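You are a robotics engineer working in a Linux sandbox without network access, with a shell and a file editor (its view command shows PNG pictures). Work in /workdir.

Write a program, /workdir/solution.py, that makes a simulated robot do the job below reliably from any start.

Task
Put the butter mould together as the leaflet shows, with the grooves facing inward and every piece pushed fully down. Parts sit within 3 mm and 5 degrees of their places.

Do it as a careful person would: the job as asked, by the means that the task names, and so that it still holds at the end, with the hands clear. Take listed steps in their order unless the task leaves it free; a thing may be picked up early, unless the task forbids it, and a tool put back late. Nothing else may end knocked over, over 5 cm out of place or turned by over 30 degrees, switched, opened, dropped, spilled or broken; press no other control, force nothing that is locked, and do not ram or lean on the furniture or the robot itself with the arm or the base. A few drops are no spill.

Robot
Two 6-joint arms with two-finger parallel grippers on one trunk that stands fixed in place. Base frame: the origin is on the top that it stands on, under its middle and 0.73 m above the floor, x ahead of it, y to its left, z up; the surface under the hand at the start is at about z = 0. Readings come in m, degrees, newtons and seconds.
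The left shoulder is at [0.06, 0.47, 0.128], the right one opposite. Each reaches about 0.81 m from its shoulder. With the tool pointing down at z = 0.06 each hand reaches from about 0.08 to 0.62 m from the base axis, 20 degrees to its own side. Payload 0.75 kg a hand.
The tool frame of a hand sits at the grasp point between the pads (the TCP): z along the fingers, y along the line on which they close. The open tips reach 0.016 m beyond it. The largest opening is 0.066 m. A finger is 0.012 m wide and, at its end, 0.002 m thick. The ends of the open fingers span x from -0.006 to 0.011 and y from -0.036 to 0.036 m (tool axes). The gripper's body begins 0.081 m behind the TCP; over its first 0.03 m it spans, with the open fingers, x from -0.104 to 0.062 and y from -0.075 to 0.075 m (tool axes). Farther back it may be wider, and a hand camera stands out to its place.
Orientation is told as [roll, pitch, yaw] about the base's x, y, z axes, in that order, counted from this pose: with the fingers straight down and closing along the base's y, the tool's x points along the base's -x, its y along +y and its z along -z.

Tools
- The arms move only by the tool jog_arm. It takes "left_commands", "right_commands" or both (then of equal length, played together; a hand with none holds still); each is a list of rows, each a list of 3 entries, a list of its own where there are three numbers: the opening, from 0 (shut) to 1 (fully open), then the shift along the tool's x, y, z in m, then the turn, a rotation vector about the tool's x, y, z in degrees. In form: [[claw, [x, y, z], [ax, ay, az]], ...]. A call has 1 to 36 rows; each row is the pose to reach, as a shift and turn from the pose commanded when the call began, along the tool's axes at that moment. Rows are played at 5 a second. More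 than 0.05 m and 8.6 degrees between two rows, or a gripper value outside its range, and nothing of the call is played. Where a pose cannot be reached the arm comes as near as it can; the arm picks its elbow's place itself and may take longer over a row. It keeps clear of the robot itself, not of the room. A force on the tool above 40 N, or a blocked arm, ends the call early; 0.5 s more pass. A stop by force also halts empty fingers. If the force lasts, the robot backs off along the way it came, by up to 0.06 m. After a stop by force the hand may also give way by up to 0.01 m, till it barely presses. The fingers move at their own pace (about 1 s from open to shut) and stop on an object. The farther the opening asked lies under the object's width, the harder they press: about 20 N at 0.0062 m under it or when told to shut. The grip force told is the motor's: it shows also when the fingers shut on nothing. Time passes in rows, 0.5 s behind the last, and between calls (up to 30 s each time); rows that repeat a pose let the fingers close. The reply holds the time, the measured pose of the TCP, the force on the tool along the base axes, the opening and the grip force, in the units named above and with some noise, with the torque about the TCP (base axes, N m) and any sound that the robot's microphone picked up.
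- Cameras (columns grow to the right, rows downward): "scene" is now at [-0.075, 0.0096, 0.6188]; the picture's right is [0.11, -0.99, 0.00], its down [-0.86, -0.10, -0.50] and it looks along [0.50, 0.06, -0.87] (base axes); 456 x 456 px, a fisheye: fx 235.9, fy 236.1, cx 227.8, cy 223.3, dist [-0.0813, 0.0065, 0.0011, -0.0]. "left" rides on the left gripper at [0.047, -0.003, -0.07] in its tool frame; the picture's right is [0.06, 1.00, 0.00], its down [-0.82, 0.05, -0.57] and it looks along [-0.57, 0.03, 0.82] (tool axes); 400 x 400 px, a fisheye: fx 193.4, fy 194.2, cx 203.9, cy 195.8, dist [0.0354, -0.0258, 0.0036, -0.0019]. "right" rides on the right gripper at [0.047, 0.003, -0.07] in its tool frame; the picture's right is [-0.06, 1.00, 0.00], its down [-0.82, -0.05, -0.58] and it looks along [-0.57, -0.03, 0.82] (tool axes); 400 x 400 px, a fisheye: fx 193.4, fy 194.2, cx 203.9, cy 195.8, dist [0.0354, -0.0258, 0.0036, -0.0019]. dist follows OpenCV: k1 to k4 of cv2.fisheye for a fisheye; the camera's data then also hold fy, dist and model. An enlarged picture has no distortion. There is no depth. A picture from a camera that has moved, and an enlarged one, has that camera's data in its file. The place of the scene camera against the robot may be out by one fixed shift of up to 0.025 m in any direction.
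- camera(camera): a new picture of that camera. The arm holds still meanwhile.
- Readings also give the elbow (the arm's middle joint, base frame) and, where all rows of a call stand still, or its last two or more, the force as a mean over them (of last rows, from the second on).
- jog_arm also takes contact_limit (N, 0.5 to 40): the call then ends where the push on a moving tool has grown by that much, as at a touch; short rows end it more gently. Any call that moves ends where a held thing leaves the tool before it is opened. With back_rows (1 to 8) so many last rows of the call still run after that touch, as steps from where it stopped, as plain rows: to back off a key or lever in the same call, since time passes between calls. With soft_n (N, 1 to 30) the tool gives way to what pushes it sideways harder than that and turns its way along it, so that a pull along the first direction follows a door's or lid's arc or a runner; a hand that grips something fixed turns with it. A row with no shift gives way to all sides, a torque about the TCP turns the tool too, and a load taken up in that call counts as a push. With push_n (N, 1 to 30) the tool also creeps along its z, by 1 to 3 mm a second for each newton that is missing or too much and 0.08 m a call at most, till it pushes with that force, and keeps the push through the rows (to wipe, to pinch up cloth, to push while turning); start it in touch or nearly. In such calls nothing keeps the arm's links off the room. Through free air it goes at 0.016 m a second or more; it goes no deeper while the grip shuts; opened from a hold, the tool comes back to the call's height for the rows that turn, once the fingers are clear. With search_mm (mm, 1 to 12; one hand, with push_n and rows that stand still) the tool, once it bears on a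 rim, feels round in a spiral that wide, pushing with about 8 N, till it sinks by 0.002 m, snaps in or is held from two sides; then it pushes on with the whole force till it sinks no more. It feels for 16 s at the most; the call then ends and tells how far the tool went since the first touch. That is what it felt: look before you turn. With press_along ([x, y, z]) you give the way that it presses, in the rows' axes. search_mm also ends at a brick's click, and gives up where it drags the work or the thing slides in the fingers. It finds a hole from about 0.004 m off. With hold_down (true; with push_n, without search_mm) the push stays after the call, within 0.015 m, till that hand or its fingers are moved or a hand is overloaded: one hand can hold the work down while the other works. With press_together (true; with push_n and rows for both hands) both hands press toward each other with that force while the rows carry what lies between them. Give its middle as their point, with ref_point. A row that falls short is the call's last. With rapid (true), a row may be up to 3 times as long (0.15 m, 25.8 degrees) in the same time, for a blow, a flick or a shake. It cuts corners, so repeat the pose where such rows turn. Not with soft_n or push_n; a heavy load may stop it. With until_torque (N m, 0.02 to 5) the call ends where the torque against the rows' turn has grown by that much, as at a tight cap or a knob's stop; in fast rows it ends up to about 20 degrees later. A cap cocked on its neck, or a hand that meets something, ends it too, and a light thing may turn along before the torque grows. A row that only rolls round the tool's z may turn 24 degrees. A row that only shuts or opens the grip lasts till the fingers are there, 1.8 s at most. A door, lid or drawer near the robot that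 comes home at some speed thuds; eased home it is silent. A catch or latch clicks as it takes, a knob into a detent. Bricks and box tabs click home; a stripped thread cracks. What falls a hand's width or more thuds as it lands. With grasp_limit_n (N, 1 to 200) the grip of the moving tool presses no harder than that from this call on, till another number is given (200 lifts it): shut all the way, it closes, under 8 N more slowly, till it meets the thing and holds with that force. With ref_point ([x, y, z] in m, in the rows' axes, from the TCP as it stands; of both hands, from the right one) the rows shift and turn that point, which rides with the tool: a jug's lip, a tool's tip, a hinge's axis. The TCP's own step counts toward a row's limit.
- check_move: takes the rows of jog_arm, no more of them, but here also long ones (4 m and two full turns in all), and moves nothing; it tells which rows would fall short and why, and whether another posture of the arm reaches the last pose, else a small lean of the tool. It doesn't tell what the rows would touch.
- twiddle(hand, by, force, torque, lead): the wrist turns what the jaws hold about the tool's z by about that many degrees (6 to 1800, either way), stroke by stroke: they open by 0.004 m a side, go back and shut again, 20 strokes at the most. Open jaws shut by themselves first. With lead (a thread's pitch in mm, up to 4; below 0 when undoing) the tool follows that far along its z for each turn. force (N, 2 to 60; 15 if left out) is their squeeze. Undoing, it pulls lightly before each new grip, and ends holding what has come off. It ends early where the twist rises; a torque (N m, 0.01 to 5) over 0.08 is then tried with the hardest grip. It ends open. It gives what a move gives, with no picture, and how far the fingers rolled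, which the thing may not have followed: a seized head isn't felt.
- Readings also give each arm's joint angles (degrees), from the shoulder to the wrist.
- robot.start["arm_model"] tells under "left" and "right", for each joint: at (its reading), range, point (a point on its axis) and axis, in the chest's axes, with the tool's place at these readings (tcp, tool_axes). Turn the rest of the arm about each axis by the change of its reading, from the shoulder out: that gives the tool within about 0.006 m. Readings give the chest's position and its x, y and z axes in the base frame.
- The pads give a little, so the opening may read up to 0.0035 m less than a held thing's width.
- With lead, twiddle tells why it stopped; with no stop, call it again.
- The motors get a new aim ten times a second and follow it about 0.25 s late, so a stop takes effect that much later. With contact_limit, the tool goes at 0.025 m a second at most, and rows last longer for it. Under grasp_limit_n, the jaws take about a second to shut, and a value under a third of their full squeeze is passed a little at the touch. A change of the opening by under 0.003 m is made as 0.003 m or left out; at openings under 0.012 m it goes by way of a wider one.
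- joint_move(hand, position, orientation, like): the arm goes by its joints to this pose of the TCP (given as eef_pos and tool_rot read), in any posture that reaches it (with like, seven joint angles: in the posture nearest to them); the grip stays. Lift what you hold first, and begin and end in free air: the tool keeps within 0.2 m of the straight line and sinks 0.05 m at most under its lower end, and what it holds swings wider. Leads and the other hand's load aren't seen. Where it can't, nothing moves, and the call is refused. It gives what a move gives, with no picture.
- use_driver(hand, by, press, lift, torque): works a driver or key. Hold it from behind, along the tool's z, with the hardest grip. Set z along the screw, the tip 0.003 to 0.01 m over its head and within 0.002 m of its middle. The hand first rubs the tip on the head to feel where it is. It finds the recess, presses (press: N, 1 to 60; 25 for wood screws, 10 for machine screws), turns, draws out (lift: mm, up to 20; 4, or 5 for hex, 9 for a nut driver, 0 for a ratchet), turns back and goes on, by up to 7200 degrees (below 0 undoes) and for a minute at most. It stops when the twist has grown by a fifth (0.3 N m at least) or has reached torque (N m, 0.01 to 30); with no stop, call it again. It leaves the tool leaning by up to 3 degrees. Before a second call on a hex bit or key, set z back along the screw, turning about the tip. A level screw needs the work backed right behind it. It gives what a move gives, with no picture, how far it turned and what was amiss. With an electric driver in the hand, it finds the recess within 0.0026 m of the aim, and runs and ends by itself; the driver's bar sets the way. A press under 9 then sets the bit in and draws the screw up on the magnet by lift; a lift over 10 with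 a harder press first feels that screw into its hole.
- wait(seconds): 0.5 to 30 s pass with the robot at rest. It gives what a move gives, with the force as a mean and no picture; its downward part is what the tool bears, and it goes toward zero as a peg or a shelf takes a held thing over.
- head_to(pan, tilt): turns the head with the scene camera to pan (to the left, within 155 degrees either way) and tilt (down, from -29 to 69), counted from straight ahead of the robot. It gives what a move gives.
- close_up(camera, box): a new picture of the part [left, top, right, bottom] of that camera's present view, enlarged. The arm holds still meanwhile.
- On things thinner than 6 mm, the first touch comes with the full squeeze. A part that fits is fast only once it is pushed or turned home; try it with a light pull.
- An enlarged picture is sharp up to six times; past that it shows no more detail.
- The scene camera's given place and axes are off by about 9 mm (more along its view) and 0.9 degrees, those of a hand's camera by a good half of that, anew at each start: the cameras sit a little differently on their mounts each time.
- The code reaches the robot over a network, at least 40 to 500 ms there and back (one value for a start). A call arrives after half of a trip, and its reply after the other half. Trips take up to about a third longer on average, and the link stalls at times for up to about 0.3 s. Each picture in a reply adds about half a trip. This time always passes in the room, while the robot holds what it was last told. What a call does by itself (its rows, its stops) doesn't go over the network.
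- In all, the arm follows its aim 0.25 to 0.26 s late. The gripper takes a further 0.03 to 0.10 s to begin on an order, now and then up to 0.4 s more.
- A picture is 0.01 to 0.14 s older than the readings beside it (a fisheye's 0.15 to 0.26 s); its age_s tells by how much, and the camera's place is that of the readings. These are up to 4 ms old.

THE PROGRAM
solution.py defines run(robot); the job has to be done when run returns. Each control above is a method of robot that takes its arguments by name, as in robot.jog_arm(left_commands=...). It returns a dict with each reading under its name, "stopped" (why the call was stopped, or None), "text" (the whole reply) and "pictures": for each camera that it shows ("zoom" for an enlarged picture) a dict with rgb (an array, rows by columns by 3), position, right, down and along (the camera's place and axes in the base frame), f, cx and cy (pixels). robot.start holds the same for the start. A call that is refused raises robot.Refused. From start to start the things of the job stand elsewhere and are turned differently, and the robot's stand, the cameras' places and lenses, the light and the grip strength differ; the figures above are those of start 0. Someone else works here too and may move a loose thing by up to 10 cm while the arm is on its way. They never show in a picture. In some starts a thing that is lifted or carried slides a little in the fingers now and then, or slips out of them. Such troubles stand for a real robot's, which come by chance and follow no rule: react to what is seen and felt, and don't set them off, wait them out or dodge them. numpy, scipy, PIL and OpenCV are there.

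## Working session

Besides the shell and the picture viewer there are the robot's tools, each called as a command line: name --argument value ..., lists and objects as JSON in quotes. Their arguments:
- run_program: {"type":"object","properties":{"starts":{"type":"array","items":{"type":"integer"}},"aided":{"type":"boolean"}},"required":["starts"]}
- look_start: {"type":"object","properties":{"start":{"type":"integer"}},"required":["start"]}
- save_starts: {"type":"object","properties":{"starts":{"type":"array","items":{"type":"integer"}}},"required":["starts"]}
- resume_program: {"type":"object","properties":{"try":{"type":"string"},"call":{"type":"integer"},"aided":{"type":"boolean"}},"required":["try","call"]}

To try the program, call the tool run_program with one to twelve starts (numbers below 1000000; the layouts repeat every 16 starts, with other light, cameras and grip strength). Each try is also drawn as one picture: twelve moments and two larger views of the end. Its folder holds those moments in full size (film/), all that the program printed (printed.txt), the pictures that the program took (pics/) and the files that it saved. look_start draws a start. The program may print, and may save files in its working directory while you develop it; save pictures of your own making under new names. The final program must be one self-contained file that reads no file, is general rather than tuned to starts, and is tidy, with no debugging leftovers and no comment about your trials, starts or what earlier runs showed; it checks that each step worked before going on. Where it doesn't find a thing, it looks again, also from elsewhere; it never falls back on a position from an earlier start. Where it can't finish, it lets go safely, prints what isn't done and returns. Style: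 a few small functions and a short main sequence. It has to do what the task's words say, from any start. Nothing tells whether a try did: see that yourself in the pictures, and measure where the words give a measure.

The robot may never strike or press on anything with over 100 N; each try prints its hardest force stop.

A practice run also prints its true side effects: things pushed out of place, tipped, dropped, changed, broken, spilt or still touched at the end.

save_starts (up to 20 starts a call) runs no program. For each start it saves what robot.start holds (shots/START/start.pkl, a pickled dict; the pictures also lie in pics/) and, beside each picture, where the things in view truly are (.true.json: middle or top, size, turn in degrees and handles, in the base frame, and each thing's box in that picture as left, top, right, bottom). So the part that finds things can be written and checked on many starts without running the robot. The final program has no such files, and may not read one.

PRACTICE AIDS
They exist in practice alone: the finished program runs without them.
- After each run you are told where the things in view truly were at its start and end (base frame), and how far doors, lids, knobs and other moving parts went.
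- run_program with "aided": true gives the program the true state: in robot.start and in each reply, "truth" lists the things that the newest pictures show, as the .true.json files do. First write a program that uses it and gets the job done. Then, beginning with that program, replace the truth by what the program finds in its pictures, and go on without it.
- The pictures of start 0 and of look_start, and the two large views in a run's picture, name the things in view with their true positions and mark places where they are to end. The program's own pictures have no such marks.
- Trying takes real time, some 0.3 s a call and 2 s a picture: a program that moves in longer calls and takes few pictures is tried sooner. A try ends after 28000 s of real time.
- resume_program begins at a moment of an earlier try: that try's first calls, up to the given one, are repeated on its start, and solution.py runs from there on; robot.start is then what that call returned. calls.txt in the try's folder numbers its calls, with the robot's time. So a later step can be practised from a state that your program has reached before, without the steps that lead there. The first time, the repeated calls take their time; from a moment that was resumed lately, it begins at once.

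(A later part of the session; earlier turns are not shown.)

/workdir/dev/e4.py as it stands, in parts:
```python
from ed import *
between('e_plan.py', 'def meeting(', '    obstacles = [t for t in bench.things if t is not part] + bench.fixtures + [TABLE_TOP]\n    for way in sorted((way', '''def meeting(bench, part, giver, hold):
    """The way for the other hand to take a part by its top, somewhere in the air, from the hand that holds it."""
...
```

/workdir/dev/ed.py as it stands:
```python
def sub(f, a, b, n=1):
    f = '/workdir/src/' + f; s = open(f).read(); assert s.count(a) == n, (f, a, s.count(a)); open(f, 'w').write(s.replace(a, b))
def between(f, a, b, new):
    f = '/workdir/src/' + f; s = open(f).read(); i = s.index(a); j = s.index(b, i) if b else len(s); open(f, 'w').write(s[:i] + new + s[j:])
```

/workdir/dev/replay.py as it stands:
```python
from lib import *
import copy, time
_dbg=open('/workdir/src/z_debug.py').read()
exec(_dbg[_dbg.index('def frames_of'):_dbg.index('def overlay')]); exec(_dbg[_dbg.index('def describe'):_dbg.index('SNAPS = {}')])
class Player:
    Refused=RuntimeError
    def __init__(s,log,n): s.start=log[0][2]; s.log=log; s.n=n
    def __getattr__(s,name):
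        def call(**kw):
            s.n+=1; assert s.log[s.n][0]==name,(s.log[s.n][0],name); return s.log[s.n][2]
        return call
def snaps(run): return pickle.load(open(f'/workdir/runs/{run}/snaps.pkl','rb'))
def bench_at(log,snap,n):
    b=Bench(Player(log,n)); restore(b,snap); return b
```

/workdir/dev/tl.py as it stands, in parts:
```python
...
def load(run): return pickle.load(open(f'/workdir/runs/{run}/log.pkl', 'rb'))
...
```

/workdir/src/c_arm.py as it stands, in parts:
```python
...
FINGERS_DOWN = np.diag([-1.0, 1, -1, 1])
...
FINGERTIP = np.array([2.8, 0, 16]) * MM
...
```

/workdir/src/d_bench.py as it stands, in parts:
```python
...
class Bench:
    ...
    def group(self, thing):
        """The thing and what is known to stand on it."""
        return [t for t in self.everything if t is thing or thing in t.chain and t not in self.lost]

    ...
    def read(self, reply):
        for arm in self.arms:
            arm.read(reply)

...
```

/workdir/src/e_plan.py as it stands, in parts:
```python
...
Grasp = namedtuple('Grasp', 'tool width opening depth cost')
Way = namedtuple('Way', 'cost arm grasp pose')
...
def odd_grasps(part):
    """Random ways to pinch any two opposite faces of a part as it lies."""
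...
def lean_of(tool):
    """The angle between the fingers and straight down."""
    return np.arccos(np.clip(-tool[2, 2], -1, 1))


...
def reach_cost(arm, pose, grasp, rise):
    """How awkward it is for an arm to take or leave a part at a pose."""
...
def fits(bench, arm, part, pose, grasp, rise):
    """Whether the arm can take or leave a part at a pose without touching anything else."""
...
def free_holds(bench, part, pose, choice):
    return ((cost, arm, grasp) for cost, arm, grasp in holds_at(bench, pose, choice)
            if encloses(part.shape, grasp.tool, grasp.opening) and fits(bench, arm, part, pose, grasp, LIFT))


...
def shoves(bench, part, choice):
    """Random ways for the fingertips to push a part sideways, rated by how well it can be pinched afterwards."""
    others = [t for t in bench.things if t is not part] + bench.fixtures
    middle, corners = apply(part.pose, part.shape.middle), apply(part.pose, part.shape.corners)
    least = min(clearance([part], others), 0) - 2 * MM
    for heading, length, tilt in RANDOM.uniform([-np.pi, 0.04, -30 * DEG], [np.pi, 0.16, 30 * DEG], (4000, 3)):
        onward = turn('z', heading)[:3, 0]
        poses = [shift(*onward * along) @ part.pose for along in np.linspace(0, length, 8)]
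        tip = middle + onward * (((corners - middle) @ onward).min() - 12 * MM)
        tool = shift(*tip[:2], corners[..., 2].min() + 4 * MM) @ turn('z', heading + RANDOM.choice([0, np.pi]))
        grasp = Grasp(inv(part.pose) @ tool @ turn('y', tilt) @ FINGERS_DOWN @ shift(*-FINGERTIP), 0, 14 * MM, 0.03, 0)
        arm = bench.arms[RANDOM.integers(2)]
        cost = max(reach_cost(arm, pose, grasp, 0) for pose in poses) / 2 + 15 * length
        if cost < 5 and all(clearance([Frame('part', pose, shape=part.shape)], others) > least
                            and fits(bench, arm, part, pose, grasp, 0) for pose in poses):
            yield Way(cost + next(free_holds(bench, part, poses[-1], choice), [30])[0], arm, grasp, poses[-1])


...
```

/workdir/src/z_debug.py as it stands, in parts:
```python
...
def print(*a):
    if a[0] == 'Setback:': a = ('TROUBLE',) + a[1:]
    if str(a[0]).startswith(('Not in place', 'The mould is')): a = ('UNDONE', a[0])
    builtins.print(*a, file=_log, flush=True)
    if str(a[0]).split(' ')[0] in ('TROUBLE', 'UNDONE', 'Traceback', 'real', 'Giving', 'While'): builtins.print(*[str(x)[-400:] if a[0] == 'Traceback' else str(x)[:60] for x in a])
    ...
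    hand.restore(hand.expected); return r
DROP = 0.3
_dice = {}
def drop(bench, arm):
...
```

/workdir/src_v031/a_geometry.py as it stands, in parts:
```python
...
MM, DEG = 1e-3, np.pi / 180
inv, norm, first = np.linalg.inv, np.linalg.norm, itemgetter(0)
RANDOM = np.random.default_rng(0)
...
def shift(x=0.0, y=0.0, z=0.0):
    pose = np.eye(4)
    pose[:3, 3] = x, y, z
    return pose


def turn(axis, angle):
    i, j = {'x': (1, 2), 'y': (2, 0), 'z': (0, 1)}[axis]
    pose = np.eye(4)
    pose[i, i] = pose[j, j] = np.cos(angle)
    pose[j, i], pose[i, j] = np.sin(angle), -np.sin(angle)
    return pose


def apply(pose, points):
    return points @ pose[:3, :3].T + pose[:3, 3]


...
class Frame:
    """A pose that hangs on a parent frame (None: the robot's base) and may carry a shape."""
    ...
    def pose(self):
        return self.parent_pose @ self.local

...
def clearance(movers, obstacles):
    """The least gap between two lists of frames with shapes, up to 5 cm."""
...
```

View /workdir/runs/039_start23/survey_231.jpg

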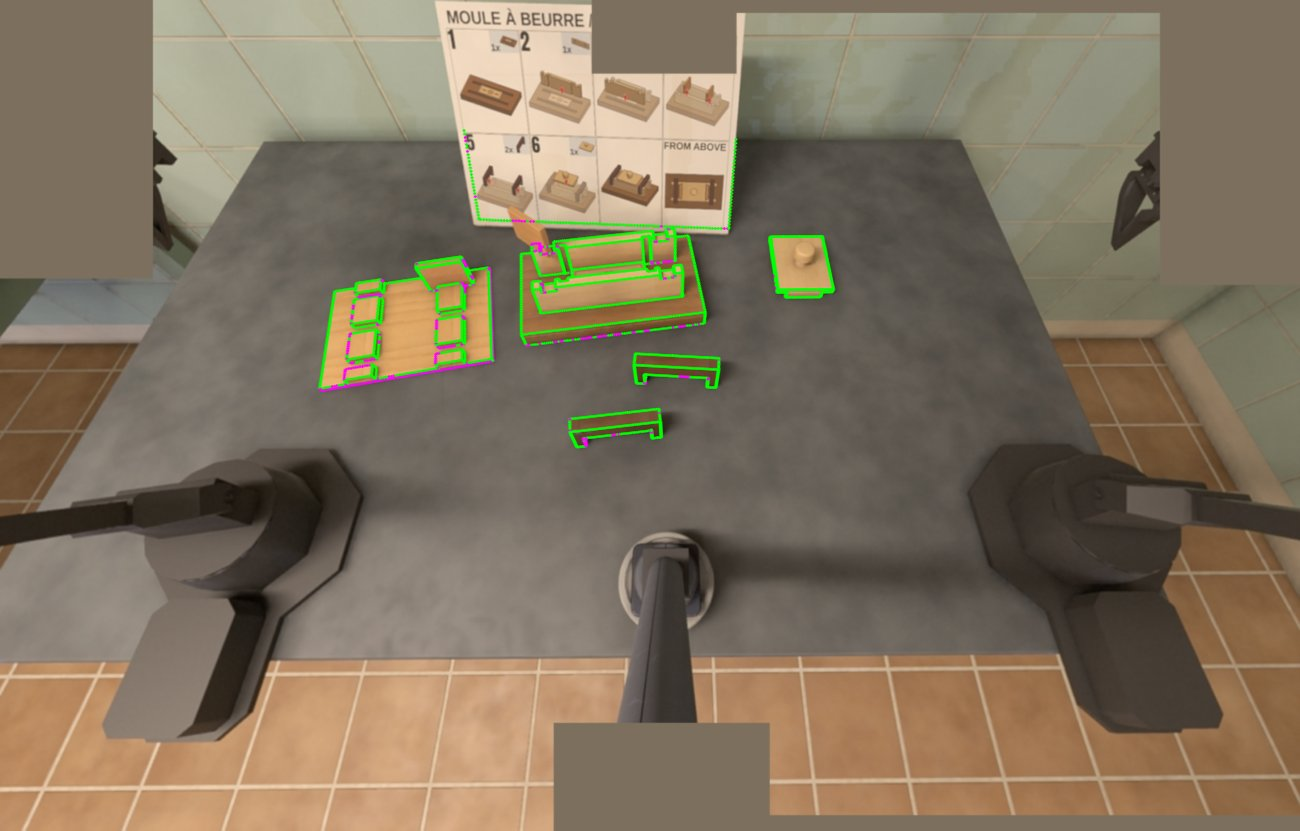

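```bash
cd /workdir && sed -n 1,400p runs/039_start23/debug.txt | grep -v "arrive\|  down\|  pick\|hover" | cut -c1-230 | sed -n 1,90p
```

```text
stock 3
    survey 6: scene l 142/0.94 b 950/0.91 r 471/0.53 p 315/0.92 y 277/0.92 y 274/0.88 e 159/0.91 e 149/0.97 l 380/0.93 l 416/0.89 lost [] []
    look 18: scene b 829/0.90 | left b 863/0.81  moved 
    look 28: scene b 739/0.90 | right b 822/0.90  moved 
stock 33
    survey 34: scene l 142/0.96 b 950/0.90 r 471/0.55 p 315/0.97 y 277/0.94 y 274/0.89 e 159/0.88 e 149/0.94 l 380/0.93 l 416/0.86 lost [] []
PLAN long board left 0.25 tilt 0 [0.38 0.07 0.02]
    look 42: scene r 441/0.61 e 146/0.92 e 50/0.96 l 227/0.88 l 416/0.85 | left r 286/0.88 e 75/0.89 e 84/0.93 l 176/0.92 l 289/0.98  moved 
    look 47: scene r 401/0.62 e 96/0.81 e 7/0.71 l 208/0.87 l 348/0.86 | left r 209/0.84 e 47/0.98 e 46/0.80 l 149/0.86 l 153/0.94  moved 
  closed 0.0132 33.2 [ 0.76 -0.17 -2.28 -1.    0.07  0.19]
  lifted 0.9629629629629629 [-1.63 -0.25  2.83  0.24 -0.47 -0.1 ]
    look 66: scene b 318/0.89 l 136/0.93 | left b 242/0.93 l 149/0.81 | right b 617/0.79 l 216/0.87  moved 
    look 76: scene b 270/0.87 l 143/0.90 | left b 228/0.89 l 147/0.82 | right b 412/0.93 l 287/0.86  moved 
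    look 89: scene b 269/0.90 l 103/0.88 | left b 207/0.89 l 147/0.88 | right b 327/0.89 l 214/0.88  moved 
  seat [ 0.09  0.31  0.01  0.16 -0.14  0.14]
    look 96: scene b 287/0.97 l 116/0.78 | left b 272/0.98 l 158/0.99 | right b 326/0.87 l 240/0.89  moved 
  released [ 0.19  0.65  0.31  0.09 -0.03  0.05]
stock 100
    survey 109: scene l 142/0.95 b 691/0.89 r 628/0.62 p 315/0.97 y 277/0.94 y 274/0.91 e 159/0.89 e 149/0.97 l 416/0.87 l 246/0.92 lost [] [('rack', array([-2.51, -0.47, -0.  , -0.  ,  0.  , -0.09]))]
PLAN long board left 0.42 tilt 10 [0.45 0.08 0.02]
    look 119: scene r 627/0.65 e 159/0.97 e 82/0.95 l 416/0.90 | left r 339/0.84 e 120/0.81 e 67/0.90 l 179/0.96  moved 
    look 124: scene r 606/0.63 e 158/0.96 e 20/0.95 l 387/0.85 | left r 299/0.81 e 124/0.99 l 173/0.90  moved 
  closed 0.0132 32.9 [-0.2   0.13 -0.76 -0.14 -0.29 -0.47]
  lifted 0.9699248120300752 [-1.86 -0.14  1.21  0.29 -0.02  0.28]
    look 137: scene b 470/0.95 l 152/0.94 l 334/0.87 | left b 108/0.96 l 135/0.90 l 144/0.92 | right b 407/0.89 l 253/0.93 l 404/0.87  moved 
    look 149: scene b 342/0.92 l 152/0.93 l 340/0.89 | left b 90/1.00 l 119/0.87 l 145/0.92 | right b 313/0.71 l 256/0.92 l 336/0.88  moved 
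    look 165: scene b 337/0.93 l 149/0.91 l 265/0.86 | left b 90/1.00 l 99/0.89 l 145/0.94 | right b 303/0.82 l 253/0.92 l 297/0.89  moved 
  seat [ 2.23  0.92  3.31  0.17 -2.02  0.31]
    look 171: scene b 366/0.88 l 151/0.93 l 338/0.88 | left b 94/1.00 l 125/0.86 l 145/0.95 | right b 327/0.68 l 253/0.91 l 353/0.88  moved 
    look 181: scene b 334/0.92 l 151/0.91 l 266/0.90 | left b 86/1.00 l 87/0.89 l 145/0.96 | right b 308/0.74 l 253/0.90 l 291/0.87  moved 
  seat [-1.09 -0.24 -0.87  0.02  0.34  0.32]
    look 188: scene b 343/0.91 l 339/0.89 l 151/0.94 | left b 127/0.99 l 168/0.92 l 135/0.88 | right b 302/0.72 l 332/0.85 l 253/0.93  moved 
  released [-0.3   0.13 -0.82 -0.36  0.24  0.39]
stock 192
    survey 199: scene l 142/0.95 b 461/0.87 r 798/0.71 p 315/0.97 y 277/0.94 y 274/0.90 e 171/0.82 e 170/0.95 l 351/0.94 l 246/0.91 lost [] []
PLAN end board left 0.21 tilt 0 [0.4  0.14 0.03]
    look 209: scene r 798/0.66 e 171/0.92 e 170/0.92 | left r 371/0.75 e 40/0.78 e 79/0.91  moved 
    look 214: scene r 799/0.67 e 171/0.91 e 142/0.82 | left r 282/0.74 e 80/0.82  moved 
  closed 0.0088 33.2 [ 0.36  0.27 -0.59  0.12 -0.12 -0.14]
  lifted 0.8828828828828829 [ 0.15 -1.79 -0.47  2.02 -1.31  0.01]
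TROUBLE DROPPED on purpose at [446. 209. 185.]
stock 228
    survey 231: scene l 142/0.90 b 461/0.89 r 874/0.70 p 315/0.97 y 277/0.94 y 274/0.89 e 171/0.85 l 351/0.87 l 246/0.93 lost ['end board'] []
HUNT 237 end board
    guesses scene 15 s [535.0, 237.0, 55.0, 147.0, 21.0, 38.0] [538.0, 209.0, 18.0, -32.0, 25.0, 37.0]
IDENT 241 False [545. 205.  28.] [-55.  55.  -6.] bottom -0.6 scene e 157/0.57 | left e 147/0.37 merit -0.13
    guesses left 14 s [486.0, 121.0, 43.0, 136.0, 72.0, 56.0] [487.0, 107.0, 46.0, 144.0, 68.0, 65.0]
IDENT 241 False [496.  71.  31.] [  42.  -71. -122.] bottom -0.2 scene e 95/0.66 | left e 59/0.66 merit 0.13
IDENT 248 False [518. 190.  28.] [  54.  -51. -176.] bottom 1.2 scene e 115/0.83 | left e 189/0.53 merit 0.30
    guesses left 127 s [539.0, 159.0, 32.0, -87.0, 70.0, -30.0] [538.0, 161.0, 38.0, -113.0, 73.0, -36.0]
IDENT 248 False [422.  80.  59.] [  64.  -51. -139.] bottom 32.0 scene e 123/0.74 | left e 90/0.41 merit 0.19
TROUBLE cannot find the end board
stock 250
    survey 251: scene l 142/0.90 b 461/0.89 r 874/0.71 p 315/0.97 y 277/0.94 y 274/0.91 e 171/0.84 l 351/0.87 l 246/0.91 lost ['end board'] [('leaflet', array([ 1.98,  2.83, -0.  , -0.  , -0.  ,  0.04]))]
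HUNT 257 end board
    guesses scene 15 s [522.0, 215.0, 6.0, 6.0, 9.0, -122.0] [522.0, 215.0, 5.0, -6.0, -8.0, 58.0]
IDENT 261 False [571. 223.  29.] [-87.  55. -22.] bottom 0.8 scene e 124/0.52 | left e 120/0.59 merit 0.11
    guesses left 30 s [559.0, 189.0, 51.0, 172.0, -1.0, 59.0] [564.0, 156.0, 28.0, 32.0, 60.0, 150.0]
IDENT 261 False [565. 157.  28.] [ 32.  60. 152.] bottom -0.1 scene e 190/0.41 | left e 160/0.66 merit 0.11
IDENT 268 False [530. 207.  29.] [ 72. -59. 164.] bottom -0.1 scene e 190/0.77 | left e 189/0.52 merit 0.28
    guesses left 18 s [411.0, 350.0, 28.0, -42.0, 11.0, 96.0] [398.0, 267.0, 32.0, 8.0, 60.0, -161.0]
IDENT 268 False [392. 349.  44.] [ 64.  44. -18.] bottom 18.6 scene e 190/0.63 | left e 115/0.61 merit 0.30
TROUBLE cannot find the end board
stock 270
    survey 271: scene l 142/0.90 b 461/0.90 r 874/0.71 p 315/0.97 y 277/0.95 y 274/0.88 e 171/0.84 l 351/0.87 l 246/0.91 lost ['end board'] []
HUNT 277 end board
    guesses scene 16 s [550.0, 216.0, 13.0, 33.0, 20.0, -116.0] [522.0, 215.0, 5.0, 6.0, 9.0, -122.0]
IDENT 282 False [576. 237.  20.] [  37.  -29. -147.] bottom 2.5 scene e 65/0.37 | left e 132/0.49 merit -0.08
    guesses left 21 s [455.0, 236.0, 43.0, 60.0, 43.0, -121.0] [446.0, 253.0, 63.0, 141.0, 23.0, -9.0]
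IDENT 282 False [556. 275.   3.] [-2.  7. 81.] bottom -0.2 scene e 191/0.39 | left e 189/0.52 merit -0.07
IDENT 290 False [546. 213.  13.] [-31.  20.  40.] bottom -0.4 scene e 181/0.76 | left e 178/0.40 merit 0.15
    guesses left 19 s [374.0, 257.0, 46.0, 98.0, 55.0, -162.0] [361.0, 258.0, 27.0, -6.0, 45.0, 7.0]
IDENT 290 False [360. 256.  28.] [   7.  -47. -173.] bottom 4.8 scene e 126/0.23 | left e 125/0.70 merit -0.07
TROUBLE cannot find the end board
stock 292
    survey 293: scene l 142/0.90 b 461/0.89 r 874/0.72 p 315/0.97 y 277/0.95 y 274/0.92 e 171/0.84 l 351/0.87 l 246/0.91 lost ['end board'] [('leaflet', array([ 7.15,  0.52, -0.  , -0.  , -0.  , -0.93])), ('base', array([-2.62,  0
HUNT 299 end board
    guesses scene 134 s [402.0, 99.0, 74.0, 115.0, 44.0, 42.0] [400.0, 376.0, 15.0, 62.0, 14.0, -69.0]
IDENT 304 False [542. 211.  15.] [-32.  24.  37.] bottom -0.0 scene e 190/0.77 merit 0.34
    guesses left 110 s [410.0, 97.0, 83.0, -151.0, -3.0, -83.0] [409.0, 96.0, 82.0, 149.0, 2.0, 97.0]
IDENT 304 False [434.  97.  38.] [-33.   4.  96.] bottom 33.6 scene e 111/0.76 | left e 161/0.62 merit 0.38
IDENT 311 False [423.  57.  57.] [  69.  -45. -143.] bottom 31.6 scene e 123/0.75 | right e 177/0.38 merit 0.13
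    guesses right 99 s [380.0, 372.0, 65.0, 178.0, 42.0, 99.0] [388.0, 331.0, 67.0, 180.0, 0.0, -81.0]
IDENT 311 False [386. 344.  33.] [ 23. -61. -84.] bottom 5.1 scene e 190/0.43 | right e 72/0.76 merit 0.17
IDENT 318 False [425.  46.  57.] [-63.  42.  45.] bottom 32.4 scene e 189/0.70 merit 0.33
    guesses left 11 s [399.0, 321.0, 60.0, 135.0, 53.0, -41.0] [355.0, 299.0, 38.0, -29.0, 63.0, -15.0]
IDENT 318 False [403. 340.  56.] [ 64.  66. -19.] bottom 25.9 scene e 190/0.38 | left e 86/0.64 merit -0.12
TROUBLE cannot find the end board
stock 319
    survey 320: scene l 142/0.90 b 461/0.88 r 874/0.71 p 315/0.97 y 277/0.94 y 274/0.88 e 171/0.85 l 351/0.87 l 246/0.91 lost ['end board'] [('leaflet', array([-0.47,  3.26, -0.  , -0.  , -0.  , -0.11]))]
```

```bash
cd /workdir && cat dev/ed.py dev/lib.py dev/w1.py; for r in runs/02[5-9]_* runs/03[0-7]_*; do if [ -f $r/debug.txt ]; then grep -H "TROUBLE.*\(left the\|slip\|no longer\|leaves\)" $r/debug.txt | cut -c1-170; fi; done | head -60
```

```text
def sub(f, a, b, n=1):
    f = '/workdir/src/' + f; s = open(f).read(); assert s.count(a) == n, (f, a, s.count(a)); open(f, 'w').write(s.replace(a, b))
def between(f, a, b, new):
    f = '/workdir/src/' + f; s = open(f).read(); i = s.index(a); j = s.index(b, i) if b else len(s); open(f, 'w').write(s[:i] + new + s[j:])
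import glob,sys
sys.path.insert(0,'/workdir/dev')
from tl import *
for _f in sorted(glob.glob('/workdir/src/[a-y]_*.py')): exec(compile(open(_f).read(),_f,'exec'))
np.set_printoptions(precision=3,suppress=True,linewidth=170)
def survey_log(s): return load(f"{'011' if s<8 else '012'}_start{s}")
def overlay(view,seen,scale=2):
    im=(255*(np.clip(view.image,0,255)/255)**0.75).astype(np.uint8)
    im=cv2.resize(im,None,fx=scale,fy=scale,interpolation=cv2.INTER_CUBIC)
    for s in seen:
        if s.view is not view: continue
        _,_,off,noise=s.errors(3)
        for q,o,n in zip(s.now()[1],off,noise):
            cv2.circle(im,tuple(np.round(((q+.5)*scale-.5)*16).astype(int)),12,(0,255,0) if abs(o)<2*n else (255,0,255),-1,cv2.LINE_AA,4)
    return im
def campose(p):
    T=np.eye(4); u,s,vt=np.linalg.svd(np.c_[p['right'],p['down'],p['along']]); T[:3,:3]=u@vt; T[:3,3]=p['position']; return T
def mkview(cam,p): return View(cam,p['rgb'],p['f'],(p['cx'],p['cy']))
def readpose(r,h):
    T=shift(*r[h+'_eef_pos']); T[:3,:3]=Rotation.from_euler('xyz',r[h+'_tool_rot'],degrees=True).as_matrix()@np.diag([-1.,1,-1]); return T
def tpose(t): return shift(*t['centre'][:2],t['foot_top_z'][0])@turn('z',t['yaw']*DEG)
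import json
class Fake:
    def __init__(s,log): s.start=log[0][2]
def truth_bench(s,log):
    b=Bench(Fake(log)); T={}
    for c in ('scene','left','right'):
        for t in json.load(open(f'/workdir/shots/{s%16}/pics/000_{c}.true.json'))['things']: T[t['name'],tuple(t['centre'])]=t
    get=lambda n:[t for (k,_),t in T.items() if k==n]
    b.base.put(tpose(get('mould base')[0])); b.rack.put(tpose(get('draining rack')[0])); b.presser.put(tpose(get('butter presser')[0]))
    for y,t in zip(b.yokes,get('mould yoke')): y.put(tpose(t)@turn('z',np.pi/2))
    b.lost={b.leaflet}; return b
from replay import *
import glob,re
def euler(pose): return Rotation.from_matrix(pose[:3, :3]).as_euler('xyz', degrees=True).round()
def hunts(pattern):
    for d in sorted(glob.glob('/workdir/runs/'+pattern)):
        run=d.split('/')[-1]; S=snaps(run); log=load(run)
        for k in S:
            if k[0]=='hunt':
                n=max(j for (kind,j) in S if kind=='survey' and j<=k[1])
                e=max([j for (kind,j) in S if kind=='survey' and j<n and not S[kind,j]['bench']['setbacks']],default=None)
                b=bench_at(log,S[k][0],n); v=b.overview(); b.earlier=e and bench_at(log,S['survey',e],e).overview(); yield run,k[1],b,v,b.everything[S[k][1]]
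if __name__=='__main__':
  for run,n,b,v,thing in hunts(sys.argv[1]):
    t=time.time(); last=thing.pose; v.forget(sightings([v],b.things,b.known))
    g=b.guesses(thing,v,last); out=[]
    for p in g[:3]:
        thing.put(p); seen=sightings([v],[thing],b.known+[thing]); out.append('%s %s %.2f/%.2f'%((p[:3,3]/MM).round().astype(int),euler(p).astype(int),evidence(seen)/len(thing.shape.points),support(seen)))
    print(run,n,thing.name,(last[:3,3]/MM).round(),'%.0fs'%(time.time()-t),*out,sep=' | ',flush=True)
runs/027_start28/debug.txt:TROUBLE left arm stopped: stopped in row 5 (left hand): the held thing left the tool; the commanded pose is now the measured one
runs/027_start28/debug.txt:TROUBLE right arm stopped: stopped in row 5 (right hand): the held thing left the tool; the commanded pose is now the measured one
runs/027_start28/debug.txt:TROUBLE right arm stopped: stopped (right hand): the held thing left the tool; the commanded pose is now the measured one
runs/028_start35/debug.txt:TROUBLE right arm stopped: stopped in row 5 (right hand): the held thing left the tool; the commanded pose is now the measured one
runs/028_start39/debug.txt:TROUBLE left arm stopped: stopped (left hand): the held thing left the tool; the commanded pose is now the measured one
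runs/028_start39/debug.txt:TROUBLE left arm stopped: stopped (left hand): the held thing left the tool; the commanded pose is now the measured one
runs/029_start39/debug.txt:TROUBLE right arm stopped: stopped (right hand): the held thing left the tool; the commanded pose is now the measured one
runs/029_start39/debug.txt:TROUBLE right arm stopped: stopped (right hand): the held thing left the tool; the commanded pose is now the measured one
runs/030_start43/debug.txt:TROUBLE right arm stopped: stopped in row 5 (right hand): the held thing left the tool; the commanded pose is now the measured one
runs/030_start47/debug.txt:TROUBLE left arm stopped: stopped (left hand): the held thing left the tool; the commanded pose is now the measured one
runs/031_start51/debug.txt:TROUBLE right arm stopped: stopped in row 5 (right hand): the held thing left the tool; the commanded pose is now the measured one
runs/031_start53/debug.txt:TROUBLE left arm stopped: stopped (left hand): the held thing left the tool; the commanded pose is now the measured one
runs/031_start56/debug.txt:TROUBLE right arm stopped: stopped (right hand): the held thing left the tool; the commanded pose is now the measured one
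runs/035_start60/debug.txt:TROUBLE left arm stopped: stopped in row 5 (left hand): the held thing left the tool; the commanded pose is now the measured one
runs/035_start62/debug.txt:TROUBLE right arm stopped: stopped (right hand): the held thing left the tool; the commanded pose is now the measured one
runs/037_start74/debug.txt:TROUBLE left arm stopped: stopped in row 5 (left hand): the held thing left the tool; the commanded pose is now the measured one
runs/037_start74/debug.txt:TROUBLE left arm stopped: stopped (left hand): the held thing left the tool; the commanded pose is now the measured one
```

```bash
cd /workdir && for r in runs/03[0157]_*; do echo -n "$(basename $r): "; grep "^real" $r/debug.txt | tr '\n' ' '; grep -c TROUBLE $r/debug.txt; done
```

```text
030_start42: real 509 s, cpu 83 s, calls 467 0
030_start43: real 656 s, cpu 112 s, calls 583 1
030_start44: real 569 s, cpu 99 s, calls 539 0
030_start45: real 619 s, cpu 96 s, calls 531 1
030_start46: real 682 s, cpu 104 s, calls 566 1
030_start47: real 712 s, cpu 108 s, calls 566 2
030_start48: real 583 s, cpu 89 s, calls 524 1
030_start49: real 521 s, cpu 85 s, calls 488 0
031_start50: real 656 s, cpu 93 s, calls 507 0
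031_start51: real 658 s, cpu 119 s, calls 518 1
031_start52: real 680 s, cpu 110 s, calls 571 1
031_start53: real 816 s, cpu 359 s, calls 278 9
031_start54: real 681 s, cpu 97 s, calls 538 0
031_start55: real 695 s, cpu 111 s, calls 576 2
031_start56: real 722 s, cpu 119 s, calls 573 1
031_start57: real 598 s, cpu 93 s, calls 496 0
035_start58: real 975 s, cpu 128 s, calls 535 1
035_start59: real 838 s, cpu 103 s, calls 469 0
035_start60: real 949 s, cpu 124 s, calls 533 1
035_start61: 0
035_start62: real 1023 s, cpu 150 s, calls 662 1
035_start63: real 945 s, cpu 112 s, calls 553 0
035_start64: real 882 s, cpu 102 s, calls 489 0
035_start65: real 795 s, cpu 103 s, calls 461 0
035_start66: real 1345 s, cpu 597 s, calls 277 8
035_start67: real 892 s, cpu 108 s, calls 488 0
035_start68: real 1019 s, cpu 130 s, calls 600 0
035_start69: real 1024 s, cpu 114 s, calls 512 0
037_start70: real 654 s, cpu 93 s, calls 523 MB 312 0
037_start71: real 777 s, cpu 115 s, calls 629 MB 322 1
037_start72: real 734 s, cpu 93 s, calls 538 MB 320 0
037_start73: real 663 s, cpu 89 s, calls 491 MB 282 0
037_start74: real 1010 s, cpu 165 s, calls 721 MB 337 5
037_start75: real 644 s, cpu 98 s, calls 518 MB 290 0
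037_start76: real 735 s, cpu 104 s, calls 562 MB 285 0
037_start77: real 587 s, cpu 86 s, calls 485 MB 293 0
037_start78: real 655 s, cpu 92 s, calls 523 MB 280 0
037_start82: real 759 s, cpu 91 s, calls 521 MB 294 0
```

```bash
cd /workdir/dev && cat replay.py tl.py | head -80; cat > z1.py <<'E'
import glob,pickle,re,sys,numpy as np
for d in sorted(glob.glob('/workdir/runs/0[23]*')):
    try: txt=open(d+'/debug.txt').read()
    except: continue
    if 'left the tool' not in txt or 'on purpose' in txt: continue
    lines=txt.split('\n')
    try: log=pickle.load(open(d+'/log.pkl','rb'))
    except Exception as e: continue
    for i,l in enumerate(lines):
        m=re.match(r'  \[stopped\] (\d+) .*\((left|right) hand\).*left the tool',l)
        if m:
            n=int(m.group(1)); h=m.group(2); e=log[n]; p=log[n-1]
            plan=[x for x in lines[:i] if x.startswith('PLAN')]
            ident=[x for x in lines[i:] if x.startswith('IDENT') and 'True' in x]
            print(d.split('/')[-1],n,e[0],plan[-1][5:24] if plan else '', 'from',np.round(p[2].get(h+'_eef_pos',[0]),3) if p else '', 'at',np.round(e[2][h+'_eef_pos'],3),'to',np.round(e[1].get('position',[0]),3), '|',ident[0][10:70] if ident else '')
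    del log
E
OMP_NUM_THREADS=1 python z1.py
```

```text
from lib import *
import copy, time
_dbg=open('/workdir/src/z_debug.py').read()
exec(_dbg[_dbg.index('def frames_of'):_dbg.index('def overlay')]); exec(_dbg[_dbg.index('def describe'):_dbg.index('SNAPS = {}')])
class Player:
    Refused=RuntimeError
    def __init__(s,log,n): s.start=log[0][2]; s.log=log; s.n=n
    def __getattr__(s,name):
        def call(**kw):
            s.n+=1; assert s.log[s.n][0]==name,(s.log[s.n][0],name); return s.log[s.n][2]
        return call
def snaps(run): return pickle.load(open(f'/workdir/runs/{run}/snaps.pkl','rb'))
def bench_at(log,snap,n):
    b=Bench(Player(log,n)); restore(b,snap); return b
import pickle, numpy as np, cv2
from PIL import Image
def load(run): return pickle.load(open(f'/workdir/runs/{run}/log.pkl', 'rb'))
def pics(log, kind=None):
    out = []
    for i, (n, kw, r, t) in enumerate(log):
        for c, p in r.get('pictures', {}).items():
            if kind is None or c == kind: out.append((i, kw.get('camera', c), p))
    return out
def sheet(ims, cols, path, size=None, labels=None):
    size = size or max(im.shape[0] for im in ims)
    ims = [cv2.resize(im, (size, size), interpolation=cv2.INTER_CUBIC if im.shape[0] < size else cv2.INTER_AREA) for im in ims]
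    if labels:
        for im, l in zip(ims, labels): cv2.putText(im, str(l), (4, 14), 0, 0.45, (255, 255, 0), 1, cv2.LINE_AA)
    while len(ims) % cols: ims.append(np.zeros_like(ims[0]))
    Image.fromarray(np.vstack([np.hstack(ims[i:i+cols]) for i in range(0, len(ims), cols)])).save(path)
def plot(panels, path, w=560, h=330, cols=3):
    """panels: list of (title, [ (x,y), ... ])"""
    ims=[]; col=[(0,0,220),(220,0,0),(0,150,0),(200,120,0),(150,0,150),(0,150,150)]
    for title,cur in panels:
        im=np.full((h,w,3),255,np.uint8); X=np.concatenate([c[0] for c in cur]); Y=np.concatenate([c[1] for c in cur])
        x0,x1,y0,y1=X.min(),X.max()+1e-9,Y.min(),Y.max()+1e-9
        for k,(x,y) in enumerate(cur):
            P=np.c_[45+(np.array(x)-x0)/(x1-x0)*(w-55),h-20-(np.array(y)-y0)/(y1-y0)*(h-45)].round().astype(np.int32)
            cv2.polylines(im,[P],False,col[k%6],1,cv2.LINE_AA)
            for p in P: cv2.circle(im,tuple(map(int,p)),2,col[k%6],-1)
        for s,p in [(title,(50,14)),(f'{y1:.2f}',(0,28)),(f'{y0:.2f}',(0,h-20)),(f'{x0:.2f}',(45,h-4)),(f'{x1:.2f}',(w-50,h-4))]: cv2.putText(im,s,p,0,0.45,(0,0,0),1,cv2.LINE_AA)
        ims.append(im)
    while len(ims)%cols: ims.append(np.full((h,w,3),255,np.uint8))
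    Image.fromarray(np.vstack([np.hstack(ims[i:i+cols]) for i in range(0,len(ims),cols)])).save(path)
020_start22 104 jog_arm long board left 0.4 from [0.282 0.284 0.054] at [0.282 0.284 0.092] to [0] | 
022_start21 55 joint_move long board left 0.3 from [0.181 0.262 0.162] at [0.196 0.112 0.188] to [0.196 0.108 0.195] | rue [209. 132.   5.] [-51.   0. 175.] bottom -0.8 scene l 46
027_start28 127 jog_arm long board left 0.2 from [0.311 0.343 0.055] at [0.311 0.343 0.094] to [0] | True [303. 346.   6.] [  0.  -0. -76.] bottom 6.1 scene l 43
027_start28 346 jog_arm yoke right 1.24 til from [ 0.193 -0.286  0.048] at [ 0.195 -0.286  0.088] to [0] | True [ 195. -281.    9.] [  90.   -0. -115.] bottom -0.0 sce
027_start28 557 joint_move presser right 0.38  from [0] at [ 0.515 -0.23   0.083] to [ 0.518 -0.228  0.129] | True [ 517. -223.   -1.] [ -0.  -0. 116.] bottom -0.0 scene 
028_start35 481 jog_arm presser right 1.03  from [ 0.347 -0.278  0.047] at [ 0.345 -0.278  0.086] to [0] | True [ 344. -272.   -1.] [   0.   -0. -108.] bottom -0.0 sce
028_start39 529 joint_move yoke left 0.17 tilt from [0.204 0.257 0.123] at [0.294 0.202 0.173] to [0.387 0.184 0.209] | True [258.  75.   9.] [-90.  -0.  11.] bottom -0.0 scene y 2
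028_start39 888 joint_move yoke left 4.58 tilt from [0] at [0.382 0.446 0.211] to [0.375 0.144 0.205] | 
029_start39 812 joint_move presser right 2.32  from [0] at [ 0.466 -0.215  0.087] to [ 0.462 -0.001  0.298] | True [ 458. -218.   -1.] [-0.  0.  4.] bottom -0.0 scene p 3
029_start39 841 joint_move presser right 2.4 t from [0] at [ 0.45  -0.203  0.082] to [ 0.454 -0.201  0.127] | True [ 456. -220.   -1.] [0. 0. 8.] bottom -0.0 scene p 314/
030_start43 442 jog_arm yoke right 0.7 tilt from [ 0.367 -0.138  0.055] at [ 0.368 -0.137  0.09 ] to [0] | True [ 360. -151.   -0.] [  0.   0. -74.] bottom -0.0 scene 
030_start47 110 joint_move long board left 1.1 from [0] at [0.236 0.275 0.091] to [0.238 0.272 0.129] | True [233. 292.   6.] [  0.  -0. -71.] bottom 6.3 scene l 42
031_start51 373 jog_arm yoke right 0.95 til from [ 0.111 -0.032  0.053] at [ 0.11  -0.033  0.088] to [0] | True [ 91. -36.  -0.] [ -0.   0. -85.] bottom -0.0 scene y 2
031_start53 54 joint_move long board left 0.3 from [0] at [0.182 0.261 0.162] to [0.183 0.258 0.171] | rue [182. 254.  22.] [-90.   0. -96.] bottom 14.1 scene l 43
031_start56 401 joint_move yoke right 1.18 til from [0] at [ 0.174 -0.257  0.092] to [ 0.263 -0.01   0.283] | True [ 144. -253.    9.] [-90.  -0. -61.] bottom -0.0 scene 
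035_start60 52 jog_arm long board left 0.1 from [0.251 0.336 0.056] at [0.251 0.335 0.096] to [0] | rue [245. 332.   5.] [  0.   0. -77.] bottom 5.1 scene l 415
035_start62 493 joint_move yoke right 1.69 til from [0] at [ 0.195 -0.275  0.128] to [ 0.253 -0.127  0.194] | True [ 153. -292.    9.] [-90.   0. 145.] bottom -0.0 scene 
037_start74 51 jog_arm long board left 0.1 from [0.349 0.363 0.058] at [0.349 0.362 0.096] to [0] | rue [343. 362.   5.] [  1.   0. -86.] bottom 4.4 scene l 398
037_start74 457 joint_move yoke left 0.81 tilt from [0.434 0.046 0.152] at [0.433 0.048 0.153] to [0.368 0.05  0.171] | True [456.  94.   9.] [-90.   0.  82.] bottom -0.0 scene y 3
```

```bash
cd /workdir && grep -v "arrive\|  down\|  pick\|hover" runs/039_start17/debug.txt | cut -c1-200 | tail -32; ls runs/039_start17 | grep survey | sort -t_ -k2 -n | tail -8
```

```text
    survey 1541: scene l 140/0.96 b 479/0.69 r 952/0.77 p 311/0.95 y 296/0.92 y 298/0.88 e 94/0.91 l 321/0.94 l 249/0.96 lost ['end board'] []
HUNT 1547 end board
    guesses scene 4 s [277.0, -90.0, 3.0, 42.0, -0.0, -178.0] [273.0, -88.0, 13.0, 52.0, -6.0, 180.0]
IDENT 1552 True [277. -90.   2.] [-42.   1.   2.] bottom -1.4 scene e 190/0.99 | right e 143/0.96 merit 1.07
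TROUBLE no way to get hold of the end board
stock 1554
    survey 1555: scene l 139/0.96 b 479/0.68 r 952/0.77 p 311/0.95 y 296/0.91 y 298/0.88 e 94/0.90 l 321/0.93 l 249/0.94 lost ['end board'] []
HUNT 1561 end board
    guesses scene 121 s [277.0, -90.0, 3.0, -42.0, 1.0, 2.0] [277.0, -90.0, 3.0, 42.0, -1.0, -178.0]
IDENT 1566 True [276. -90.   3.] [  42.   -1. -178.] bottom -0.1 scene e 189/0.99 | right e 116/0.93 merit 0.94
TROUBLE no way to get hold of the end board
stock 1568
    survey 1569: scene l 140/0.96 b 479/0.68 r 952/0.77 p 311/0.95 y 296/0.90 y 298/0.89 e 94/0.90 l 321/0.93 l 249/0.96 lost ['end board'] []
HUNT 1575 end board
    guesses scene 116 s [277.0, -90.0, 3.0, 42.0, -1.0, -178.0] [277.0, -90.0, 3.0, -42.0, 1.0, 2.0]
IDENT 1580 True [277. -90.   2.] [-42.   0.   2.] bottom -1.1 scene e 190/0.97 | right e 184/0.99 merit 1.23
TROUBLE no way to get hold of the end board
stock 1582
    survey 1583: scene l 140/0.96 b 479/0.69 r 952/0.77 p 311/0.95 y 296/0.88 y 298/0.91 e 94/0.89 l 321/0.93 l 249/0.95 lost ['end board'] []
HUNT 1589 end board
    guesses scene 117 s [277.0, -90.0, 3.0, -42.0, 0.0, 2.0] [277.0, -90.0, 3.0, 42.0, -1.0, -178.0]
IDENT 1594 True [277. -90.   3.] [  42.   -1. -178.] bottom -0.5 scene e 189/1.00 | right e 184/0.99 merit 1.25
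TROUBLE no way to get hold of the end board
stock 1596
    survey 1597: scene l 140/0.96 b 479/0.68 r 952/0.76 p 311/0.95 y 296/0.92 y 298/0.88 e 94/0.89 l 321/0.93 l 249/0.95 lost ['end board'] []
HUNT 1603 end board
    guesses scene 126 s [277.0, -90.0, 3.0, 42.0, -0.0, -178.0] [277.0, -90.0, 3.0, -42.0, 0.0, 2.0]
IDENT 1608 True [277. -90.   2.] [  42.   -0. -178.] bottom -1.2 scene e 190/0.97 | right e 116/0.96 merit 0.94
TROUBLE no way to get hold of the end board
Giving up: too many setbacks
UNDONE Not in place: end board, yoke, yoke, presser.
real 3345 s, cpu 1298 s, calls 1611 MB 349
survey_1484.jpg
survey_1513.jpg
survey_1527.jpg
survey_1541.jpg
survey_1555.jpg
survey_1569.jpg
survey_1583.jpg
survey_1597.jpg
```

View /workdir/runs/039_start17/survey_1541.jpg

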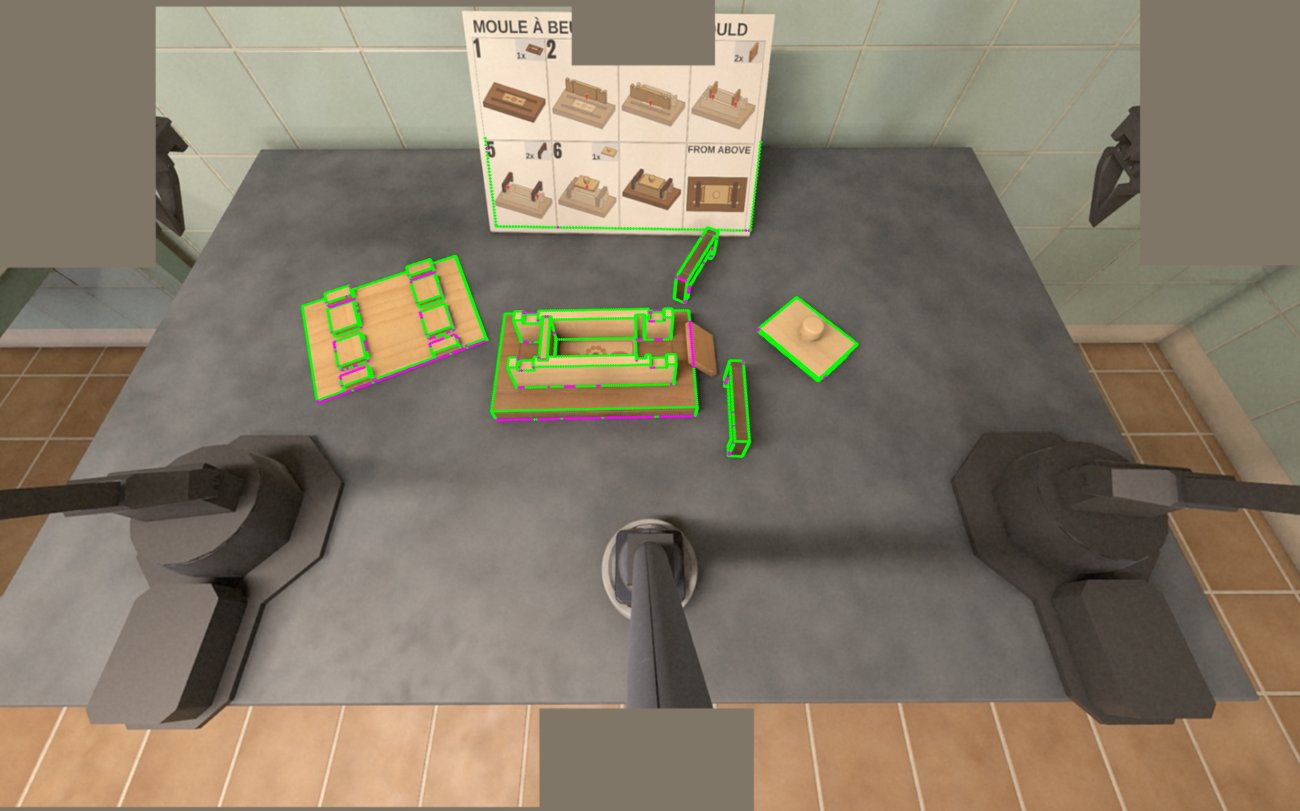

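```bash
cd /workdir/dev && cat > z2.py <<'E'
from replay import *
from collections import Counter
run='039_start17'; S=snaps(run); log=[pickle.load(open(f'/workdir/runs/{run}/log.pkl','rb'))[0]]
pickle.dump((log,S['stock',1554]),open('lean17.pkl','wb'))
b=bench_at(log,S['stock',1554],0); part=[t for t in b.lost][0]; b.lost=set()
print(part.pose, clearance([part],[t for t in b.things if t is not part]))
others = [t for t in b.things if t is not part] + b.fixtures
middle, corners = apply(part.pose, part.shape.middle), apply(part.pose, part.shape.corners)
least = min(clearance([part], others), 0) - 2 * MM
C=Counter()
for heading, length, tilt in RANDOM.uniform([-np.pi, 0.04, -30 * DEG], [np.pi, 0.16, 30 * DEG], (2000, 3)):
    onward = turn('z', heading)[:3, 0]
    poses = [shift(*onward * along) @ part.pose for along in np.linspace(0, length, 8)]
    tip = middle + onward * (((corners - middle) @ onward).min() - 12 * MM)
    tool = shift(*tip[:2], corners[..., 2].min() + 4 * MM) @ turn('z', heading + RANDOM.choice([0, np.pi]))
    grasp = Grasp(inv(part.pose) @ tool @ turn('y', tilt) @ FINGERS_DOWN @ shift(*-FINGERTIP), 0, 14 * MM, 0.03, 0)
    arm = b.arms[RANDOM.integers(2)]
    cost = max(reach_cost(arm, pose, grasp, 0) for pose in poses) / 2 + 15 * length
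    C[int(heading/DEG//30*30), cost<5, all(clearance([Frame('part', pose, shape=part.shape)], others) > least for pose in poses), cost<5 and all(fits(b, arm, part, pose, grasp, 0) for pose in poses)]+=1
for k in sorted(C): 
    if k[1]: print(k,C[k])
print(b.base.pose)
E
OMP_NUM_THREADS=1 python z2.py
```

```text
[[ 0.999 -0.032 -0.008  0.277]
 [ 0.029  0.74   0.672 -0.09 ]
 [-0.015 -0.672  0.74   0.002]
 [ 0.     0.     0.     1.   ]] -0.0006411702987453019
(-180, np.True_, False, False) 48
(-180, np.True_, True, False) 33
(-150, np.True_, False, False) 87
(-120, np.True_, False, False) 56
(-120, np.True_, True, False) 11
(-90, np.True_, False, False) 37
(-90, np.True_, True, False) 31
(-60, np.True_, False, False) 26
(-60, np.True_, True, False) 78
(-30, np.True_, False, False) 33
(-30, np.True_, True, False) 85
(0, np.True_, False, False) 81
(0, np.True_, True, False) 5
(30, np.True_, False, False) 64
(60, np.True_, False, False) 75
(90, np.True_, False, False) 94
(120, np.True_, False, False) 117
(120, np.True_, False, True) 1
(150, np.True_, False, False) 115
(150, np.True_, True, False) 4
[[ 0.021  1.    -0.     0.259]
 [-1.     0.021 -0.     0.069]
 [-0.     0.     1.     0.   ]
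 [ 0.     0.     0.     1.   ]]
```

```bash
cd /workdir && cp -r src src_v039 && cd dev && python - <<'E'
from ed import *
sub('z_debug.py','DROP = 0.3\n','DROP = 0\n')
between('e_plan.py',"    least = min(clearance([part], others), 0) - 2 * MM","        grasp = Grasp(inv(part.pose) @ tool @ turn('y', tilt)",
'''    least, heights = min(clearance([part], others), 0) - 2 * MM, corners[..., 2]
    for heading, length, tilt in RANDOM.uniform([-np.pi, 0.04, -30 * DEG], [np.pi, 0.16, 30 * DEG], (4000, 3)):
        onward, rise = turn('z', heading)[:3, 0], max(0, RANDOM.uniform(-1, 1) * max(0, np.ptp(heights) - 10 * MM))
        poses = [shift(*onward * along) @ part.pose for along in np.linspace(0, length, 8)]
        tip = middle + onward * (((corners[heights > heights.min() + rise - 1 * MM] - middle) @ onward).min() - 12 * MM)
        tool = shift(*tip[:2], heights.min() + rise + 4 * MM) @ turn('z', heading + RANDOM.choice([0, np.pi]))
''')
sub('e_plan.py',"""        if cost < 5 and all(clearance([Frame('part', pose, shape=part.shape)], others) > least
                            and fits(bench, arm, part, pose, grasp, 0) for pose in poses):
            yield Way(cost + next(free_holds(bench, part, poses[-1], choice), [30])[0], arm, grasp, poses[-1])""",
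"""        if cost < 5 and all(clearance([Frame('part', pose, shape=part.shape)], others) > least
                            and fits(bench, arm, part, pose, grasp, 0) for pose in poses):
            cost += rise / (10 * MM) + next(free_holds(bench, part, poses[-1], choice), [30])[0]
            yield Way(cost, arm, grasp, poses[-1])""")
E
cat > z2.py <<'E'
from replay import *
log,s=pickle.load(open('lean17.pkl','rb'))
b=bench_at(log,s,0); part=[t for t in b.lost][0]; b.lost=set()
t=time.time(); choice=list(odd_grasps(part))
for w in itertools.islice(shoves(b,part,choice),12):
    print(round(w.cost,2),w.arm.name,(w.pose-part.pose)[:3,3],apply(part.pose@w.grasp.tool,FINGERTIP),round(lean_of(part.pose@w.grasp.tool)/DEG))
print(time.time()-t)
E
OMP_NUM_THREADS=1 python z2.py
```

```text
6.57 right [ 0.061 -0.001  0.   ] [ 0.233 -0.072  0.033] 5
35.81 right [ 0.119 -0.096  0.   ] [ 0.239 -0.041  0.033] 26
7.16 right [ 0.051 -0.05   0.   ] [ 0.242 -0.038  0.032] 21
6.24 right [-0.094 -0.002  0.   ] [ 0.321 -0.072  0.026] 13
35.03 right [ 0.091 -0.048  0.   ] [ 0.233 -0.05   0.034] 20
6.71 right [-0.088 -0.007  0.   ] [ 0.322 -0.069  0.031] 12
6.72 right [0.051 0.003 0.   ] [ 0.234 -0.075  0.034] 21
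7.35 right [-0.101 -0.003  0.   ] [ 0.321 -0.071  0.036] 9
6.67 right [0.045 0.    0.   ] [ 0.233 -0.073  0.033] 16
6.7 right [-0.081 -0.009  0.   ] [ 0.322 -0.068  0.028] 17
8.3 left [-0.123 -0.008  0.   ] [ 0.321 -0.07   0.037] 28
7.78 right [ 0.079 -0.08   0.   ] [ 0.243 -0.038  0.036] 8
26.26973009109497
```

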